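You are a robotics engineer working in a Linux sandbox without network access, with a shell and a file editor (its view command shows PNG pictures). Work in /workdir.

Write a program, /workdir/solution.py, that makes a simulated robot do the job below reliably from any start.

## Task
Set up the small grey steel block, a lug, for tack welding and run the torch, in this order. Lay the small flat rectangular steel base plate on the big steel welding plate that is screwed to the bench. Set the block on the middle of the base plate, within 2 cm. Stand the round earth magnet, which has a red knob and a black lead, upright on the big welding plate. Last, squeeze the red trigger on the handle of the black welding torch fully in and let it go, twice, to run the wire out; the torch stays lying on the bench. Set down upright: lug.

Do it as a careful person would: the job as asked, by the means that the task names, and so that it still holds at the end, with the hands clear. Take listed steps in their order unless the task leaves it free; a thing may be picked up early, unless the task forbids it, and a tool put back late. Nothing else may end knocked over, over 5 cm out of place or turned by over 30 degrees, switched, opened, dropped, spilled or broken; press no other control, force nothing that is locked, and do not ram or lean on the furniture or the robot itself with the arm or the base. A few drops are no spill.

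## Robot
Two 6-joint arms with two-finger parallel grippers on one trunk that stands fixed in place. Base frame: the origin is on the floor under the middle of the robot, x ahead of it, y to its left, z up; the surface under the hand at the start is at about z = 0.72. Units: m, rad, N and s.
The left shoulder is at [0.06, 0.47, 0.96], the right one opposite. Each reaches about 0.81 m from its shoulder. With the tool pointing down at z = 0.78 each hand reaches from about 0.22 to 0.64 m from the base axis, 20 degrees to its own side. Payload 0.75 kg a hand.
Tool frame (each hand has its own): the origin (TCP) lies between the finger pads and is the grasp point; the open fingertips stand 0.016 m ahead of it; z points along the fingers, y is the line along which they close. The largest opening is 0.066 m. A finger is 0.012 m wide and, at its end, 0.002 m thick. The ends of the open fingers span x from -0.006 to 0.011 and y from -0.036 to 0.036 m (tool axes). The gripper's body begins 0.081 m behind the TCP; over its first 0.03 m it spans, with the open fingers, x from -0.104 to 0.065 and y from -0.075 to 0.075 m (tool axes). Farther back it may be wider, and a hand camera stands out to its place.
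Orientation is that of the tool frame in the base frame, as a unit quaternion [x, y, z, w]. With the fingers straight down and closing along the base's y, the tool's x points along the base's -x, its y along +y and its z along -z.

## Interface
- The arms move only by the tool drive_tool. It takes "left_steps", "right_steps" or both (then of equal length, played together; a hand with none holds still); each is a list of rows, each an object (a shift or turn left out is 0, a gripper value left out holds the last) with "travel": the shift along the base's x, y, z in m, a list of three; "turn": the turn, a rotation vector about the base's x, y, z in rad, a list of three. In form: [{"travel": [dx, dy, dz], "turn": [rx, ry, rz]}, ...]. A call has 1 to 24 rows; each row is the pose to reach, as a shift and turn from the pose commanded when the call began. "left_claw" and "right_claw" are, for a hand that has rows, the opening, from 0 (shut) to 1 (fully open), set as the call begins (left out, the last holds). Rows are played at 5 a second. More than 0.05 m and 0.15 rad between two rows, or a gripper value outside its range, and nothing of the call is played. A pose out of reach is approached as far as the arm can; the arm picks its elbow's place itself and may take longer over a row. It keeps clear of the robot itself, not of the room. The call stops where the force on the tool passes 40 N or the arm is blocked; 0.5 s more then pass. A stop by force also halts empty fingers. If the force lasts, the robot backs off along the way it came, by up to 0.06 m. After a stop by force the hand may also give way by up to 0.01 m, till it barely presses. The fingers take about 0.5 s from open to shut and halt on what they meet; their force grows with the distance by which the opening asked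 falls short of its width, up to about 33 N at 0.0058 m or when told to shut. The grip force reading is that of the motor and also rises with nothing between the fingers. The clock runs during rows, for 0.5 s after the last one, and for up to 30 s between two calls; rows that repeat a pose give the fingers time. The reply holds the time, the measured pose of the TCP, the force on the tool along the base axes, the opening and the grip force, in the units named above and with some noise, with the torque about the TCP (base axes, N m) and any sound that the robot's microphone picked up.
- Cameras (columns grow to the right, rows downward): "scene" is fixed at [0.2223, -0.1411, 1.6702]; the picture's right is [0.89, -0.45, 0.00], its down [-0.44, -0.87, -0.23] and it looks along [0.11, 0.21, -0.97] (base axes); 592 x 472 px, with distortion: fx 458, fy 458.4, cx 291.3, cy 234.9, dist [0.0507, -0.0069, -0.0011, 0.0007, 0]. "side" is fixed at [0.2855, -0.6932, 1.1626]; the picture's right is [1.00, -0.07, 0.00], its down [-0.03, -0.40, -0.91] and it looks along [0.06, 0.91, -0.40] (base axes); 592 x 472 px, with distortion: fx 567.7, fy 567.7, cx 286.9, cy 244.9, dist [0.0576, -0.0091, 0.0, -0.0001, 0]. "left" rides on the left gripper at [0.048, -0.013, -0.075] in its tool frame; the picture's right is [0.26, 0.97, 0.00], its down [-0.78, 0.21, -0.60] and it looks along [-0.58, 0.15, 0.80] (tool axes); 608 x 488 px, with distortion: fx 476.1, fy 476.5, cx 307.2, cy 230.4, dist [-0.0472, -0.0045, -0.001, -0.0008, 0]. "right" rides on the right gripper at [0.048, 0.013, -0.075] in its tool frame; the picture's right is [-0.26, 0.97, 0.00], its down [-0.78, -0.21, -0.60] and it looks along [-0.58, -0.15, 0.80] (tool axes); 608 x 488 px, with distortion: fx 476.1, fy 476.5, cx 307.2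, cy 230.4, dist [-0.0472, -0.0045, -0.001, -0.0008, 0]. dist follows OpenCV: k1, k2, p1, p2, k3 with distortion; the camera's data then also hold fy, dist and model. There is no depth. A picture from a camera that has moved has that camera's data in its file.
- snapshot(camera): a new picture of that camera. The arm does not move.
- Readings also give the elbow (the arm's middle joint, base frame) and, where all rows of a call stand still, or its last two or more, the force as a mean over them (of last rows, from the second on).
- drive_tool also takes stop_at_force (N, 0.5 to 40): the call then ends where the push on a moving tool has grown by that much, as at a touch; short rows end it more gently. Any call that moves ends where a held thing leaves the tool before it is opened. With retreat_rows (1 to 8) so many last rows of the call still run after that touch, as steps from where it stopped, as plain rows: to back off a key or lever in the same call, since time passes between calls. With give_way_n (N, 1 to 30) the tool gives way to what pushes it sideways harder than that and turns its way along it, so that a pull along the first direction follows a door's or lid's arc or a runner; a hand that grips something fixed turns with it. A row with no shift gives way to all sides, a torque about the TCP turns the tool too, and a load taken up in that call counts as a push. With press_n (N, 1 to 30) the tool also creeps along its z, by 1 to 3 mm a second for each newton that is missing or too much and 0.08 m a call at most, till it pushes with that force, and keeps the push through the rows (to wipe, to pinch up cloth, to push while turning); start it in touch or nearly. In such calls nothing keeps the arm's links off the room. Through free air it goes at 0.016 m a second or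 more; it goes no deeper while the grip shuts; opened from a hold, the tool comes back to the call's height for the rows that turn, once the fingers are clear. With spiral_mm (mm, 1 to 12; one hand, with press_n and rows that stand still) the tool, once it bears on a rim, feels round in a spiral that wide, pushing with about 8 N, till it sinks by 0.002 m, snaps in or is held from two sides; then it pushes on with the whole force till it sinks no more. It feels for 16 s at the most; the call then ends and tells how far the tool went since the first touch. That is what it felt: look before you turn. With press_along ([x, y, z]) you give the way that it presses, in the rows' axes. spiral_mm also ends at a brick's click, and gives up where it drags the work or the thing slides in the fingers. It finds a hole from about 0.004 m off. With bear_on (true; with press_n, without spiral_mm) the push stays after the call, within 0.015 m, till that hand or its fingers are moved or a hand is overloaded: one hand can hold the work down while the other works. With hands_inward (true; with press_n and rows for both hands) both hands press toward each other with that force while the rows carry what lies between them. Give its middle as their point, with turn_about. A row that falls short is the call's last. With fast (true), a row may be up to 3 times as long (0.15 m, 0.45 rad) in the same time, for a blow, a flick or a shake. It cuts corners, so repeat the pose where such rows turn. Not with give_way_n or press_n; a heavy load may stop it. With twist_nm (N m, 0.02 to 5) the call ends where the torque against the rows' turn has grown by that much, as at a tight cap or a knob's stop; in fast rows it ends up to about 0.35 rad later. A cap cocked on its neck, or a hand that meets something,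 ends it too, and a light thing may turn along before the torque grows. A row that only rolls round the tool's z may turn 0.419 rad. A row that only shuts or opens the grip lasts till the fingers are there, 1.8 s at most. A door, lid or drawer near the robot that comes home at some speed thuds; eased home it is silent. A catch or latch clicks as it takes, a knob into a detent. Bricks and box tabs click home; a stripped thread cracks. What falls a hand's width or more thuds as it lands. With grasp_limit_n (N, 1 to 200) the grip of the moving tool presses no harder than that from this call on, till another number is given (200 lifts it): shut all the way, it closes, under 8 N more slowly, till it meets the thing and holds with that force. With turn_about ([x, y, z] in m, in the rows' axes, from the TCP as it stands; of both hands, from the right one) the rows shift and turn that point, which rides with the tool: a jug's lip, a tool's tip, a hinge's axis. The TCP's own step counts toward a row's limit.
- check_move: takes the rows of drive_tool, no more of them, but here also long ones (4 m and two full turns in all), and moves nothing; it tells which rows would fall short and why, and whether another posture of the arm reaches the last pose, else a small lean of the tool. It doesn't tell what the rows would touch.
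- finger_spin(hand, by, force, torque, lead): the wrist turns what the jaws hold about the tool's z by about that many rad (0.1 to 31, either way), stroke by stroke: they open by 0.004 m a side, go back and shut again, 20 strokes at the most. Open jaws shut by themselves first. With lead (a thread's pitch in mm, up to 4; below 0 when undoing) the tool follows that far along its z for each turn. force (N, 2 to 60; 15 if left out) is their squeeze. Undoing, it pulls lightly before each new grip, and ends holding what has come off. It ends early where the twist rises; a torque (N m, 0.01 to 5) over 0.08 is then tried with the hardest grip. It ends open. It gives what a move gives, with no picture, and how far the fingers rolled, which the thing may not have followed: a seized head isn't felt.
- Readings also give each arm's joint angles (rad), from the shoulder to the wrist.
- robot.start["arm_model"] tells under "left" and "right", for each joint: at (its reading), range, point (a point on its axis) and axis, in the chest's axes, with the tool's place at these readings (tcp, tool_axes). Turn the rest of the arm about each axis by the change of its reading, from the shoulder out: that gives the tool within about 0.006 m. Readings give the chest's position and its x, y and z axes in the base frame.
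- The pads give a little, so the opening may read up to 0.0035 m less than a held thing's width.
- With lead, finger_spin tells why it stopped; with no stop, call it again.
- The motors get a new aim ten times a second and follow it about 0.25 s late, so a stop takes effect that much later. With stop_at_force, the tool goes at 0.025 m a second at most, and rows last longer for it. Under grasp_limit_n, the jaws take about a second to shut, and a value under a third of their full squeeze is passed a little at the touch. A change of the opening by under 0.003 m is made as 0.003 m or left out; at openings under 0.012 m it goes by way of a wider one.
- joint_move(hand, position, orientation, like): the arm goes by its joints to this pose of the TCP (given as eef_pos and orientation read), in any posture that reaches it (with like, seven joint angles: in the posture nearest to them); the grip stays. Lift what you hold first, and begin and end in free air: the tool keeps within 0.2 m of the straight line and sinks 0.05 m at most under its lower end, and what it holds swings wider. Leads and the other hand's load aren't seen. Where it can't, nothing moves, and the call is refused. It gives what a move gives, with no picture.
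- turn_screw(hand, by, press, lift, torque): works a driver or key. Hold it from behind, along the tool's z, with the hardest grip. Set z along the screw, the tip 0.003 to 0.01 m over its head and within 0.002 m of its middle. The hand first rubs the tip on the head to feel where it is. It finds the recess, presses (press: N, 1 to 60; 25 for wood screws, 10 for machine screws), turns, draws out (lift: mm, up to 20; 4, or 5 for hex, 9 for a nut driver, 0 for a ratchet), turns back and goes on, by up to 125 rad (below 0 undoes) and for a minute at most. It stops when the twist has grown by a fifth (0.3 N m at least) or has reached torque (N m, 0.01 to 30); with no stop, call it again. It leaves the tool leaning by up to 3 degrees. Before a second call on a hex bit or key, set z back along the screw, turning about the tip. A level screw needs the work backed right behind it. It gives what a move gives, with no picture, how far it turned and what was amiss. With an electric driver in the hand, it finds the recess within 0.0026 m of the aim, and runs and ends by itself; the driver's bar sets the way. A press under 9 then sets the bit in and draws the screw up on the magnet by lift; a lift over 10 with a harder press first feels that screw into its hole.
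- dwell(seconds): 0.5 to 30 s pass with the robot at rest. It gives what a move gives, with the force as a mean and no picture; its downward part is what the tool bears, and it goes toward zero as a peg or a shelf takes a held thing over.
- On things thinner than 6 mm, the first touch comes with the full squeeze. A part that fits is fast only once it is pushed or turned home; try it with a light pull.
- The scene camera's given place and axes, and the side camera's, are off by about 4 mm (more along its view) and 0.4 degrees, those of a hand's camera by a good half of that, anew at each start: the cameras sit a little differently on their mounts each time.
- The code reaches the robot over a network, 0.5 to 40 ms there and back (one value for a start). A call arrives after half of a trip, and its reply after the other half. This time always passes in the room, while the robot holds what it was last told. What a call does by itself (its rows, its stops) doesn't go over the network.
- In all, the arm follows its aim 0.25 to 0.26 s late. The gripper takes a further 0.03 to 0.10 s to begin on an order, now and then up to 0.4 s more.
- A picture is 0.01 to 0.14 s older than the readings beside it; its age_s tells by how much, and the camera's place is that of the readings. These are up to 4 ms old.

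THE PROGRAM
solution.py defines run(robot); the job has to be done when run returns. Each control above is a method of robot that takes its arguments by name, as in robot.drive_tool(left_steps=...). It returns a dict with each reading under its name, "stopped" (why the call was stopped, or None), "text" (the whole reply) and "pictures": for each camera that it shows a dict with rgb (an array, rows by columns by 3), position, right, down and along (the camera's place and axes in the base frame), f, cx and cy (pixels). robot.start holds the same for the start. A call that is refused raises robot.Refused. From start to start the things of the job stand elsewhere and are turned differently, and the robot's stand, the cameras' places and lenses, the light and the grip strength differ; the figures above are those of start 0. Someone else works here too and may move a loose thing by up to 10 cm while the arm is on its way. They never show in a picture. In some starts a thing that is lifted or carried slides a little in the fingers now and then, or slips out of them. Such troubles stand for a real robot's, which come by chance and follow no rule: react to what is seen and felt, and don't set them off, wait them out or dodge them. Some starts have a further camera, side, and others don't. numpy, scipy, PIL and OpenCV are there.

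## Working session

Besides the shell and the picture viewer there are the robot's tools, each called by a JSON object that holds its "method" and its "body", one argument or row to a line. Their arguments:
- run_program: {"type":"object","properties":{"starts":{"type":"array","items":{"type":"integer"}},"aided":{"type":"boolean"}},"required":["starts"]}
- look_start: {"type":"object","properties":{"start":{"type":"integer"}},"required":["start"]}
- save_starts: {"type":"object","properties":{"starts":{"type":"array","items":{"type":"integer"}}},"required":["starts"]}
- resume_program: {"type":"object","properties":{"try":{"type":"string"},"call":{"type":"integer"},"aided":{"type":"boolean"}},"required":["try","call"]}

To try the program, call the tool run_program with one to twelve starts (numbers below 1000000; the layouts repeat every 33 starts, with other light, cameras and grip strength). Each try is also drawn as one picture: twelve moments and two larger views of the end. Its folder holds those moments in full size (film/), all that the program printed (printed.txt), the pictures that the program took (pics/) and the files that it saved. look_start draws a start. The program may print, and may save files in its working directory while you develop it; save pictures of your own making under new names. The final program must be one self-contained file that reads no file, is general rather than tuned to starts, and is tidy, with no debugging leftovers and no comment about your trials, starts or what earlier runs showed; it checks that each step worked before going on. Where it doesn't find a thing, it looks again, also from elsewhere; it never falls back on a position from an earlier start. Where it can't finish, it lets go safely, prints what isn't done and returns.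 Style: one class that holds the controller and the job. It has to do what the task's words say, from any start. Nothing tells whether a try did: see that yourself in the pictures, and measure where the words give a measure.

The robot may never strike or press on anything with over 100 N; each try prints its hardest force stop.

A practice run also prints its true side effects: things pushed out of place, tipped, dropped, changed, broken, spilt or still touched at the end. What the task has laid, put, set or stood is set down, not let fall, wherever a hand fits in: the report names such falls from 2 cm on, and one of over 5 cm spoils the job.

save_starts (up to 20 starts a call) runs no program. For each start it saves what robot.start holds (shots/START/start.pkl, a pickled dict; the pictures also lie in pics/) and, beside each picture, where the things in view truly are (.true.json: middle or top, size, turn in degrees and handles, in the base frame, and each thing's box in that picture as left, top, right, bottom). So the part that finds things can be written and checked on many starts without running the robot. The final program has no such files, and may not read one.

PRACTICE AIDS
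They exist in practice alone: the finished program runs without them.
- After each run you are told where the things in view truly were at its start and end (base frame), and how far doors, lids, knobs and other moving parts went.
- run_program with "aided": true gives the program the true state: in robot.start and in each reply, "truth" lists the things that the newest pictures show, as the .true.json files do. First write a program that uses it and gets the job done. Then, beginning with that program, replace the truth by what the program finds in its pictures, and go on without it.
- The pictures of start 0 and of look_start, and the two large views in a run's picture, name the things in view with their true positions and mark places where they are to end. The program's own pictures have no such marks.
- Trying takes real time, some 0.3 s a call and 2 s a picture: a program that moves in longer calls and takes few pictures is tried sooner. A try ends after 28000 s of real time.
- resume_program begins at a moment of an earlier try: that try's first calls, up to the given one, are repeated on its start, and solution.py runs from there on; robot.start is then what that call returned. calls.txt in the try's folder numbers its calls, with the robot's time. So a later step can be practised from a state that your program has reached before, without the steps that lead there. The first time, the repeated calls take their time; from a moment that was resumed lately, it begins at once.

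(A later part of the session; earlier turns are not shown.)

{"method": "run_program", "body": {
  "starts": [233,234,235,236,237,238,239,240,241,242,243]
}}

```text
start 233: the program ran to its end; ended at 652 s after 185 calls; force stops 2, the hardest at 40 N; side effects: none; picture: runs/043_start233/film.png
truly, at the start (base frame, m): steel base plate middle [0.274, 0.011, 0.724], turned 63.0 degrees; welding plate top [0.65, 0.24, 0.732], turned -90.0 degrees; steel lug middle [0.475, 0.136, 0.735], turned -140.0 degrees; steel base plate top top [0.274, 0.011, 0.728], turned 63.0 degrees; earth magnet middle [0.639, -0.097, 0.743], turned -10.0 degrees; torch trigger middle [0.544, -0.207, 0.735], slid to -0.0 (shut 0.0, open 0.005); welding torch middle [0.535, -0.186, 0.735], turned -90.0 degrees; bench grinder start button middle [0.672, -0.249, 0.765], slid to -0.0 (shut 0.0, open 0.005); earth lead middle [0.648, -0.276, 0.731]; bench grinder stop button middle [0.672, -0.293, 0.765], slid to -0.0 (shut 0.0, open 0.005); drive wheel middle [0.75, -0.165, 0.85], turned to 0.0 degrees (shut 0.0, open 360.0)
truly, at the end (base frame, m): steel base plate middle [0.58, 0.31, 0.736], turned 126.0 degrees; welding plate top [0.65, 0.24, 0.732], turned -90.0 degrees; steel lug middle [0.588, 0.3, 0.755], turned -164.0 degrees; steel base plate top top [0.58, 0.31, 0.74], turned 126.0 degrees; earth magnet middle [0.55, 0.166, 0.755], turned -6.0 degrees; torch trigger middle [0.536, -0.207, 0.735], slid to -0.0 (shut 0.0, open 0.005)
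truly, parts that move: torch trigger slides from 0 (shut) to 5 (open) mm: -0 at the start, -0 to 5.1 on the way, -0 at the end; bench grinder start button slides from 0 (shut) to 5 (open) mm: -0 at the start, -0 to -0 on the way, -0 at the end; bench grinder stop button slides from 0 (shut) to 5 (open) mm: -0 at the start, -0 to -0 on the way, -0 at the end; drive wheel turns from 0 (shut) to 360 (open) degrees: 0 at the start, 0 to 0 on the way, 0 at the end; welder power switch turns from 0 (shut) to 90 (open) degrees: 90 at the start, 90 to 90 on the way, 90 at the end; current dial turns from -60 (shut) to 60 (open) degrees: 0 at the start, 0 to 0 on the way, 0 at the end
The job is done.

start 234: the program ran to its end; ended at 415 s after 156 calls; force stops 0; side effects: none; picture: runs/043_start234/film.png
truly, at the start (base frame, m): steel base plate middle [0.248, -0.032, 0.724], turned -63.0 degrees; welding plate top [0.55, 0.29, 0.732], turned -90.0 degrees; steel lug middle [0.389, 0.283, 0.735], turned 132.0 degrees; steel base plate top top [0.248, -0.032, 0.728], turned -63.0 degrees; earth magnet middle [0.567, 0.048, 0.743], turned -34.0 degrees; torch trigger middle [0.444, -0.156, 0.735], slid to -0.0 (shut 0.0, open 0.005); welding torch middle [0.435, -0.136, 0.735], turned -90.0 degrees; pliers middle [0.552, 0.527, 0.728], turned 5.0 degrees; drive wheel middle [0.65, -0.115, 0.85], turned to 0.0 degrees (shut 0.0, open 360.0); bench grinder start button middle [0.572, -0.199, 0.765], slid to -0.0 (shut 0.0, open 0.005); bench grinder stop button middle [0.572, -0.243, 0.765], slid to -0.0 (shut 0.0, open 0.005); wire brush middle [0.535, 0.615, 0.74], turned 0.0 degrees; angle iron offcut middle [0.775, 0.2, 0.735], turned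 -96.0 degrees; earth lead middle [0.568, -0.302, 0.727]
truly, at the end (base frame, m): steel base plate middle [0.495, 0.375, 0.736], turned -69.0 degrees; welding plate top [0.55, 0.29, 0.732], turned -90.0 degrees; steel lug middle [0.495, 0.38, 0.755], turned 131.0 degrees; steel base plate top top [0.495, 0.375, 0.74], turned -69.0 degrees; earth magnet middle [0.561, 0.173, 0.755], turned -44.0 degrees; torch trigger middle [0.44, -0.157, 0.735], slid to -0.0 (shut 0.0, open 0.005)
truly, parts that move: torch trigger slides from 0 (shut) to 5 (open) mm: -0 at the start, -0 to 5 on the way, -0 at the end; drive wheel turns from 0 (shut) to 360 (open) degrees: 0 at the start, 0 to 0 on the way, 0 at the end; bench grinder start button slides from 0 (shut) to 5 (open) mm: -0 at the start, -0 to -0 on the way, -0 at the end; bench grinder stop button slides from 0 (shut) to 5 (open) mm: -0 at the start, -0 to -0 on the way, -0 at the end; welder power switch turns from 0 (shut) to 90 (open) degrees: 90 at the start, 90 to 90 on the way, 90 at the end; current dial turns from -60 (shut) to 60 (open) degrees: 0 at the start, 0 to 0 on the way, 0 at the end
Setback: the hand does not see the thing as it was.
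The job is done.

start 235: the program ran to its end; ended at 966 s after 300 calls; force stops 0; side effects: none; picture: runs/043_start235/film.png
truly, at the start (base frame, m): steel base plate middle [0.341, -0.061, 0.724], turned 73.0 degrees; welding plate top [0.6, 0.19, 0.732], turned -90.0 degrees; steel lug middle [0.229, 0.235, 0.735], turned -94.0 degrees; steel base plate top top [0.341, -0.061, 0.728], turned 73.0 degrees; earth magnet middle [0.591, -0.057, 0.743], turned 64.0 degrees; torch trigger middle [0.494, -0.256, 0.735], slid to -0.0 (shut 0.0, open 0.005); welding torch middle [0.485, -0.236, 0.735], turned -90.0 degrees; pliers middle [0.602, 0.427, 0.728], turned 5.0 degrees; drive wheel middle [0.7, -0.215, 0.85], turned to 0.0 degrees (shut 0.0, open 360.0); bench grinder start button middle [0.622, -0.299, 0.765], slid to -0.0 (shut 0.0, open 0.005); bench grinder stop button middle [0.622, -0.343, 0.765], slid to -0.0 (shut 0.0, open 0.005)
truly, at the end (base frame, m): steel base plate middle [0.544, 0.272, 0.736], turned 98.0 degrees; welding plate top [0.6, 0.19, 0.732], turned -90.0 degrees; steel lug middle [0.551, 0.279, 0.755], turned -2.0 degrees; steel base plate top top [0.544, 0.272, 0.74], turned 98.0 degrees; earth magnet middle [0.541, 0.03, 0.755], turned 56.0 degrees; torch trigger middle [0.492, -0.256, 0.735], slid to -0.0 (shut 0.0, open 0.005)
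truly, parts that move: torch trigger slides from 0 (shut) to 5 (open) mm: -0 at the start, -0 to 5.1 on the way, -0 at the end; drive wheel turns from 0 (shut) to 360 (open) degrees: 0 at the start, 0 to 0 on the way, 0 at the end; bench grinder start button slides from 0 (shut) to 5 (open) mm: -0 at the start, -0 to -0 on the way, -0 at the end; bench grinder stop button slides from 0 (shut) to 5 (open) mm: -0 at the start, -0 to -0 on the way, -0 at the end; bench scale tare button slides from 0 (shut) to 2 (open) mm: -0 at the start, -0 to -0 on the way, -0 at the end; welder power switch turns from 0 (shut) to 90 (open) degrees: 90 at the start, 90 to 90 on the way, 90 at the end
Setback: the right hand stopped in row 15 (right hand): the held thing left the tool; the commanded pose is now the measured one.
Setback: the left hand stopped in row 4 (left hand): the arm was blocked; the commanded pose is now the measured one.
Setback: the left hand stopped in row 4 (left hand): the arm was blocked; the commanded pose is now the measured one.
Setback: the left hand stopped in row 4 (left hand): the arm was blocked; the commanded pose is now the measured one.
Setback: the left hand stopped in row 4 (left hand): the arm was blocked; the commanded pose is now the measured one.
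The job is done.

start 236: the program ran to its end; ended at 300 s after 118 calls; force stops 0; side effects: none; picture: runs/043_start236/film.png
truly, at the start (base frame, m): steel base plate middle [0.308, 0.055, 0.724], turned 89.0 degrees; welding plate top [0.55, 0.29, 0.732], turned -90.0 degrees; steel lug middle [0.284, 0.389, 0.735], turned -39.0 degrees; steel base plate top top [0.308, 0.055, 0.728], turned 89.0 degrees; earth magnet middle [0.54, 0.036, 0.743], turned -4.0 degrees; torch trigger middle [0.444, -0.157, 0.735], slid to -0.0 (shut 0.0, open 0.005); welding torch middle [0.435, -0.136, 0.735], turned -90.0 degrees; drive wheel middle [0.65, -0.115, 0.85], turned to 0.0 degrees (shut 0.0, open 360.0); pliers middle [0.552, 0.527, 0.728], turned 5.0 degrees; bench grinder start button middle [0.572, -0.199, 0.765], slid to -0.0 (shut 0.0, open 0.005); bench grinder stop button middle [0.572, -0.243, 0.765], slid to -0.0 (shut 0.0, open 0.005); wire brush middle [0.535, 0.615, 0.74], turned 0.0 degrees; earth lead middle [0.572, -0.296, 0.727]; angle iron offcut middle [0.775, 0.2, 0.735], turned -96.0 degrees
truly, at the end (base frame, m): steel base plate middle [0.494, 0.357, 0.736], turned 84.0 degrees; welding plate top [0.55, 0.29, 0.732], turned -90.0 degrees; steel lug middle [0.493, 0.347, 0.755], turned -57.0 degrees; steel base plate top top [0.494, 0.357, 0.74], turned 84.0 degrees; earth magnet middle [0.458, 0.143, 0.755], turned 22.0 degrees; torch trigger middle [0.441, -0.157, 0.735], slid to -0.0 (shut 0.0, open 0.005)
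truly, parts that move: torch trigger slides from 0 (shut) to 5 (open) mm: -0 at the start, -0 to 5 on the way, -0 at the end; drive wheel turns from 0 (shut) to 360 (open) degrees: 0 at the start, 0 to 0 on the way, 0 at the end; bench grinder start button slides from 0 (shut) to 5 (open) mm: -0 at the start, -0 to -0 on the way, -0 at the end; bench grinder stop button slides from 0 (shut) to 5 (open) mm: -0 at the start, -0 to -0 on the way, -0 at the end; current dial turns from -60 (shut) to 60 (open) degrees: 0 at the start, 0 to 0 on the way, 0 at the end
The job is done.

start 237: the program ran to its end; ended at 370 s after 136 calls; force stops 0; side effects: none; picture: runs/043_start237/film.png
truly, at the start (base frame, m): steel base plate middle [0.302, 0.034, 0.724], turned 116.0 degrees; welding plate top [0.55, 0.24, 0.732], turned -90.0 degrees; steel lug middle [0.289, 0.268, 0.735], turned 158.0 degrees; steel base plate top top [0.302, 0.034, 0.728], turned 116.0 degrees; earth magnet middle [0.578, -0.012, 0.743], turned -68.0 degrees; torch trigger middle [0.444, -0.207, 0.735], slid to -0.0 (shut 0.0, open 0.005); welding torch middle [0.435, -0.186, 0.735], turned -90.0 degrees; drive wheel middle [0.65, -0.165, 0.85], turned to 0.0 degrees (shut 0.0, open 360.0); bench grinder start button middle [0.572, -0.249, 0.765], slid to -0.0 (shut 0.0, open 0.005); bench grinder stop button middle [0.572, -0.293, 0.765], slid to -0.0 (shut 0.0, open 0.005); earth lead middle [0.551, -0.362, 0.727]; pliers middle [0.552, 0.477, 0.728], turned 5.0 degrees; quench pot middle [0.785, -0.075, 0.773], turned -90.0 degrees
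truly, at the end (base frame, m): steel base plate middle [0.494, 0.317, 0.736], turned 123.0 degrees; welding plate top [0.55, 0.24, 0.732], turned -90.0 degrees; steel lug middle [0.489, 0.323, 0.755], turned 163.0 degrees; steel base plate top top [0.494, 0.317, 0.74], turned 123.0 degrees; earth magnet middle [0.474, 0.118, 0.755], turned -78.0 degrees; torch trigger middle [0.438, -0.207, 0.735], slid to -0.0 (shut 0.0, open 0.005)
truly, parts that move: torch trigger slides from 0 (shut) to 5 (open) mm: -0 at the start, -0 to 5.1 on the way, -0 at the end; drive wheel turns from 0 (shut) to 360 (open) degrees: 0 at the start, 0 to 0 on the way, 0 at the end; bench grinder start button slides from 0 (shut) to 5 (open) mm: -0 at the start, -0 to -0 on the way, -0 at the end; bench grinder stop button slides from 0 (shut) to 5 (open) mm: -0 at the start, -0 to -0 on the way, -0 at the end; bench scale tare button slides from 0 (shut) to 2 (open) mm: -0 at the start, -0 to -0 on the way, -0 at the end
Setback: the left hand stopped in row 5 (left hand): the held thing left the tool; the commanded pose is now the measured one.
The job is done.

start 238: the program ran to its end; ended at 378 s after 136 calls; force stops 2, the hardest at 40 N; side effects: none; picture: runs/043_start238/film.png
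truly, at the start (base frame, m): steel base plate middle [0.261, 0.026, 0.724], turned -131.0 degrees; welding plate top [0.55, 0.19, 0.732], turned -90.0 degrees; steel lug middle [0.308, 0.247, 0.735], turned 87.0 degrees; steel base plate top top [0.261, 0.026, 0.728], turned -131.0 degrees; earth magnet middle [0.566, -0.137, 0.743], turned -33.0 degrees; torch trigger middle [0.444, -0.257, 0.735], slid to -0.0 (shut 0.0, open 0.005); welding torch middle [0.435, -0.236, 0.735], turned -90.0 degrees; earth lead middle [0.407, -0.317, 0.736]; drive wheel middle [0.65, -0.215, 0.85], turned to 0.0 degrees (shut 0.0, open 360.0); bench grinder start button middle [0.572, -0.299, 0.765], slid to -0.0 (shut 0.0, open 0.005); bench grinder stop button middle [0.572, -0.343, 0.765], slid to -0.0 (shut 0.0, open 0.005); pliers middle [0.552, 0.427, 0.728], turned 5.0 degrees; quench pot middle [0.785, -0.125, 0.773], turned -90.0 degrees
truly, at the end (base frame, m): steel base plate middle [0.494, 0.273, 0.736], turned -129.0 degrees; welding plate top [0.55, 0.19, 0.732], turned -90.0 degrees; steel lug middle [0.494, 0.27, 0.755], turned 90.0 degrees; steel base plate top top [0.494, 0.273, 0.74], turned -129.0 degrees; earth magnet middle [0.48, 0.063, 0.755], turned 8.0 degrees; torch trigger middle [0.442, -0.256, 0.735], slid to -0.0 (shut 0.0, open 0.005)
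truly, parts that move: torch trigger slides from 0 (shut) to 5 (open) mm: -0 at the start, -0 to 5 on the way, -0 at the end; drive wheel turns from 0 (shut) to 360 (open) degrees: 0 at the start, 0 to 0 on the way, 0 at the end; bench grinder start button slides from 0 (shut) to 5 (open) mm: -0 at the start, -0 to -0 on the way, -0 at the end; bench grinder stop button slides from 0 (shut) to 5 (open) mm: -0 at the start, -0 to -0 on the way, -0 at the end; welder power switch turns from 0 (shut) to 90 (open) degrees: 90 at the start, 90 to 90 on the way, 90 at the end; current dial turns from -60 (shut) to 60 (open) degrees: 0 at the start, 0 to 0 on the way, 0 at the end; trigger mode switch turns from 0 (shut) to 90 (open) degrees: 0 at the start, 0 to 0 on the way, 0 at the end
Setback: the left hand stopped in row 1 (left hand): the force on the tool passed its limit at 40 N (the readings are from after the stop); the commanded pose is now the measured one.
The job is done.

start 239: the program ran to its end; ended at 473 s after 165 calls; force stops 0; side effects: none; picture: runs/043_start239/film.png
truly, at the start (base frame, m): steel base plate middle [0.255, -0.128, 0.724], turned 137.0 degrees; welding plate top [0.55, 0.19, 0.732], turned -90.0 degrees; steel lug middle [0.294, 0.232, 0.735], turned 99.0 degrees; steel base plate top top [0.255, -0.128, 0.728], turned 137.0 degrees; earth magnet middle [0.575, -0.146, 0.743], turned -119.0 degrees; torch trigger middle [0.444, -0.257, 0.735], slid to -0.0 (shut 0.0, open 0.005); welding torch middle [0.435, -0.236, 0.735], turned -90.0 degrees; drive wheel middle [0.65, -0.215, 0.85], turned to 0.0 degrees (shut 0.0, open 360.0); bench grinder start button middle [0.572, -0.299, 0.765], slid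 to -0.0 (shut 0.0, open 0.005); bench grinder stop button middle [0.572, -0.343, 0.765], slid to -0.0 (shut 0.0, open 0.005); earth lead middle [0.51, -0.408, 0.743]
truly, at the end (base frame, m): steel base plate middle [0.49, 0.252, 0.736], turned 132.0 degrees; welding plate top [0.55, 0.19, 0.732], turned -90.0 degrees; steel lug middle [0.489, 0.254, 0.755], turned 102.0 degrees; steel base plate top top [0.49, 0.252, 0.74], turned 132.0 degrees; earth magnet middle [0.467, 0.045, 0.755], turned -70.0 degrees; torch trigger middle [0.435, -0.256, 0.735], slid to -0.0 (shut 0.0, open 0.005)
truly, parts that move: torch trigger slides from 0 (shut) to 5 (open) mm: -0 at the start, -0 to 5 on the way, -0 at the end; drive wheel turns from 0 (shut) to 360 (open) degrees: 0 at the start, 0 to 0 on the way, 0 at the end; bench grinder start button slides from 0 (shut) to 5 (open) mm: -0 at the start, -0 to -0 on the way, -0 at the end; bench grinder stop button slides from 0 (shut) to 5 (open) mm: -0 at the start, -0 to -0 on the way, -0 at the end; welder power switch turns from 0 (shut) to 90 (open) degrees: 90 at the start, 90 to 90 on the way, 90 at the end; current dial turns from -60 (shut) to 60 (open) degrees: 0 at the start, 0 to 0 on the way, 0 at the end
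The job is done.

start 240: the program ran to its end; ended at 431 s after 137 calls; force stops 0; side effects: none; picture: runs/043_start240/film.png
truly, at the start (base frame, m): steel base plate middle [0.272, 0.014, 0.724], turned 13.0 degrees; welding plate top [0.6, 0.19, 0.732], turned -90.0 degrees; steel lug middle [0.335, 0.105, 0.735], turned -52.0 degrees; steel base plate top top [0.272, 0.014, 0.728], turned 13.0 degrees; earth magnet middle [0.585, -0.096, 0.743], turned 114.0 degrees; torch trigger middle [0.494, -0.257, 0.735], slid to -0.0 (shut 0.0, open 0.005); welding torch middle [0.485, -0.236, 0.735], turned -90.0 degrees; drive wheel middle [0.7, -0.215, 0.85], turned to 0.0 degrees (shut 0.0, open 360.0); bench grinder start button middle [0.622, -0.299, 0.765], slid to -0.0 (shut 0.0, open 0.005)
truly, at the end (base frame, m): steel base plate middle [0.538, 0.288, 0.736], turned 17.0 degrees; welding plate top [0.6, 0.19, 0.732], turned -90.0 degrees; steel lug middle [0.537, 0.286, 0.755], turned -52.0 degrees; steel base plate top top [0.538, 0.288, 0.74], turned 17.0 degrees; earth magnet middle [0.501, 0.075, 0.755], turned 143.0 degrees; torch trigger middle [0.49, -0.257, 0.735], slid to -0.0 (shut 0.0, open 0.005)
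truly, parts that move: torch trigger slides from 0 (shut) to 5 (open) mm: -0 at the start, -0 to 5 on the way, -0 at the end; drive wheel turns from 0 (shut) to 360 (open) degrees: 0 at the start, 0 to 0 on the way, 0 at the end; bench grinder start button slides from 0 (shut) to 5 (open) mm: -0 at the start, -0 to -0 on the way, -0 at the end; bench scale tare button slides from 0 (shut) to 2 (open) mm: -0 at the start, -0 to -0 on the way, -0 at the end; bench grinder stop button slides from 0 (shut) to 5 (open) mm: -0 at the start, -0 to -0 on the way, -0 at the end; welder power switch turns from 0 (shut) to 90 (open) degrees: 90 at the start, 90 to 90 on the way, 90 at the end; current dial turns from -60 (shut) to 60 (open) degrees: 0 at the start, 0 to 0 on the way, 0 at the end
The job is done.

start 241: the program ran to its end; ended at 645 s after 216 calls; force stops 0; side effects: none; picture: runs/043_start241/film.png
truly, at the start (base frame, m): steel base plate middle [0.304, -0.05, 0.724], turned -40.0 degrees; welding plate top [0.55, 0.24, 0.732], turned -90.0 degrees; steel lug middle [0.345, 0.267, 0.735], turned -39.0 degrees; steel base plate top top [0.304, -0.05, 0.728], turned -40.0 degrees; earth magnet middle [0.562, -0.016, 0.743], turned -47.0 degrees; torch trigger middle [0.444, -0.206, 0.735], slid to -0.0 (shut 0.0, open 0.005); welding torch middle [0.435, -0.186, 0.735], turned -90.0 degrees; drive wheel middle [0.65, -0.165, 0.85], turned to 0.0 degrees (shut 0.0, open 360.0); bench grinder start button middle [0.572, -0.249, 0.765], slid to -0.0 (shut 0.0, open 0.005); bench grinder stop button middle [0.572, -0.293, 0.765], slid to -0.0 (shut 0.0, open 0.005)
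truly, at the end (base frame, m): steel base plate middle [0.481, 0.31, 0.736], turned -43.0 degrees; welding plate top [0.55, 0.24, 0.732], turned -90.0 degrees; steel lug middle [0.484, 0.31, 0.755], turned -42.0 degrees; steel base plate top top [0.481, 0.31, 0.74], turned -43.0 degrees; earth magnet middle [0.488, 0.1, 0.755], turned -52.0 degrees; torch trigger middle [0.44, -0.206, 0.735], slid to -0.0 (shut 0.0, open 0.005)
truly, parts that move: torch trigger slides from 0 (shut) to 5 (open) mm: -0 at the start, -0 to 5 on the way, -0 at the end; drive wheel turns from 0 (shut) to 360 (open) degrees: 0 at the start, 0 to 0 on the way, 0 at the end; bench grinder start button slides from 0 (shut) to 5 (open) mm: -0 at the start, -0 to -0 on the way, -0 at the end; bench grinder stop button slides from 0 (shut) to 5 (open) mm: -0 at the start, -0 to -0 on the way, -0 at the end; bench scale tare button slides from 0 (shut) to 2 (open) mm: -0 at the start, -0 to -0 on the way, -0 at the end; welder power switch turns from 0 (shut) to 90 (open) degrees: 90 at the start, 90 to 90 on the way, 90 at the end; current dial turns from -60 (shut) to 60 (open) degrees: 0 at the start, 0 to 0 on the way, 0 at the end
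Setback: the left hand stopped in row 14 (left hand): the held thing left the tool; the commanded pose is now the measured one.
Setback: the left hand stopped in row 24 (left hand): the held thing left the tool; the commanded pose is now the measured one.
Setback: the left hand stopped in row 7 (left hand): the held thing left the tool; the commanded pose is now the measured one.
The job is done.

start 242: the program ran to its end; ended at 589 s after 189 calls; force stops 3, the hardest at 44 N; side effects: none; picture: runs/043_start242/film.png
truly, at the start (base frame, m): steel base plate middle [0.227, -0.076, 0.724], turned -101.0 degrees; welding plate top [0.6, 0.19, 0.732], turned -90.0 degrees; steel lug middle [0.357, 0.133, 0.735], turned -167.0 degrees; steel base plate top top [0.227, -0.076, 0.728], turned -101.0 degrees; earth magnet middle [0.585, -0.049, 0.743], turned 135.0 degrees; torch trigger middle [0.494, -0.257, 0.735], slid to -0.0 (shut 0.0, open 0.005); welding torch middle [0.485, -0.236, 0.735], turned -90.0 degrees; drive wheel middle [0.7, -0.215, 0.85], turned to 0.0 degrees (shut 0.0, open 360.0); bench grinder start button middle [0.622, -0.299, 0.765], slid to -0.0 (shut 0.0, open 0.005); earth lead middle [0.577, -0.339, 0.728]; bench grinder stop button middle [0.622, -0.343, 0.765], slid to -0.0 (shut 0.0, open 0.005); pliers middle [0.602, 0.427, 0.728], turned 5.0 degrees
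truly, at the end (base frame, m): steel base plate middle [0.549, 0.261, 0.736], turned 122.0 degrees; welding plate top [0.6, 0.19, 0.732], turned -90.0 degrees; steel lug middle [0.555, 0.26, 0.755], turned -168.0 degrees; steel base plate top top [0.549, 0.261, 0.74], turned 122.0 degrees; earth magnet middle [0.51, 0.057, 0.755], turned 146.0 degrees; torch trigger middle [0.492, -0.256, 0.735], slid to -0.0 (shut 0.0, open 0.005)
truly, parts that move: torch trigger slides from 0 (shut) to 5 (open) mm: -0 at the start, -0 to 5.1 on the way, -0 at the end; drive wheel turns from 0 (shut) to 360 (open) degrees: 0 at the start, 0 to 0 on the way, 0 at the end; bench grinder start button slides from 0 (shut) to 5 (open) mm: -0 at the start, -0 to -0 on the way, -0 at the end; bench grinder stop button slides from 0 (shut) to 5 (open) mm: -0 at the start, -0 to -0 on the way, -0 at the end; bench scale tare button slides from 0 (shut) to 2 (open) mm: -0 at the start, -0 to -0 on the way, -0 at the end
Setback: the right hand stopped in row 4 (right hand): the force on the tool passed its limit at 44 N (the readings are from after the stop); the commanded pose is now the measured one.
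The job is done.

start 243: the program ran to its end; ended at 586 s after 172 calls; force stops 1, the hardest at 40 N; side effects: none; picture: runs/043_start243/film.png
truly, at the start (base frame, m): steel base plate middle [0.417, -0.311, 0.724], turned 9.0 degrees; welding plate top [0.7, -0.361, 0.732], turned -135.0 degrees; steel lug middle [0.417, -0.1, 0.735], turned 157.0 degrees; steel base plate top top [0.417, -0.311, 0.728], turned 9.0 degrees; earth magnet middle [0.483, -0.552, 0.743], turned 61.0 degrees; torch trigger middle [0.309, -0.601, 0.735], slid to -0.0 (shut 0.0, open 0.005); welding torch middle [0.318, -0.581, 0.735], turned -135.0 degrees; earth lead middle [0.326, -0.675, 0.753]; drive wheel middle [0.484, -0.718, 0.85], turned to 0.0 degrees (shut 0.0, open 360.0); bench grinder start button middle [0.37, -0.722, 0.765], slid to -0.0 (shut 0.0, open 0.005); bench grinder stop button middle [0.339, -0.753, 0.765], slid to -0.0 (shut 0.0, open 0.005)
truly, at the end (base frame, m): steel base plate middle [0.622, -0.35, 0.736], turned -160.0 degrees; welding plate top [0.7, -0.361, 0.732], turned -135.0 degrees; steel lug middle [0.622, -0.347, 0.755], turned 170.0 degrees; steel base plate top top [0.622, -0.35, 0.74], turned -160.0 degrees; earth magnet middle [0.623, -0.464, 0.755], turned 112.0 degrees; torch trigger middle [0.308, -0.599, 0.735], slid to -0.0 (shut 0.0, open 0.005)
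truly, parts that move: torch trigger slides from 0 (shut) to 5 (open) mm: -0 at the start, -0 to 5 on the way, -0 at the end; drive wheel turns from 0 (shut) to 360 (open) degrees: 0 at the start, 0 to 0 on the way, 0 at the end; bench grinder start button slides from 0 (shut) to 5 (open) mm: -0 at the start, -0 to -0 on the way, -0 at the end; bench grinder stop button slides from 0 (shut) to 5 (open) mm: -0 at the start, -0 to -0 on the way, -0 at the end; welder power switch turns from 0 (shut) to 90 (open) degrees: 90 at the start, 90 to 90 on the way, 90 at the end; current dial turns from -60 (shut) to 60 (open) degrees: 0 at the start, 0 to 0 on the way, 0 at the end; trigger mode switch turns from 0 (shut) to 90 (open) degrees: 0 at the start, 0 to 0 on the way, 0 at the end
Setback: the right hand stopped in row 15 (right hand): the held thing left the tool; the commanded pose is now the measured one.
The job is done.
```

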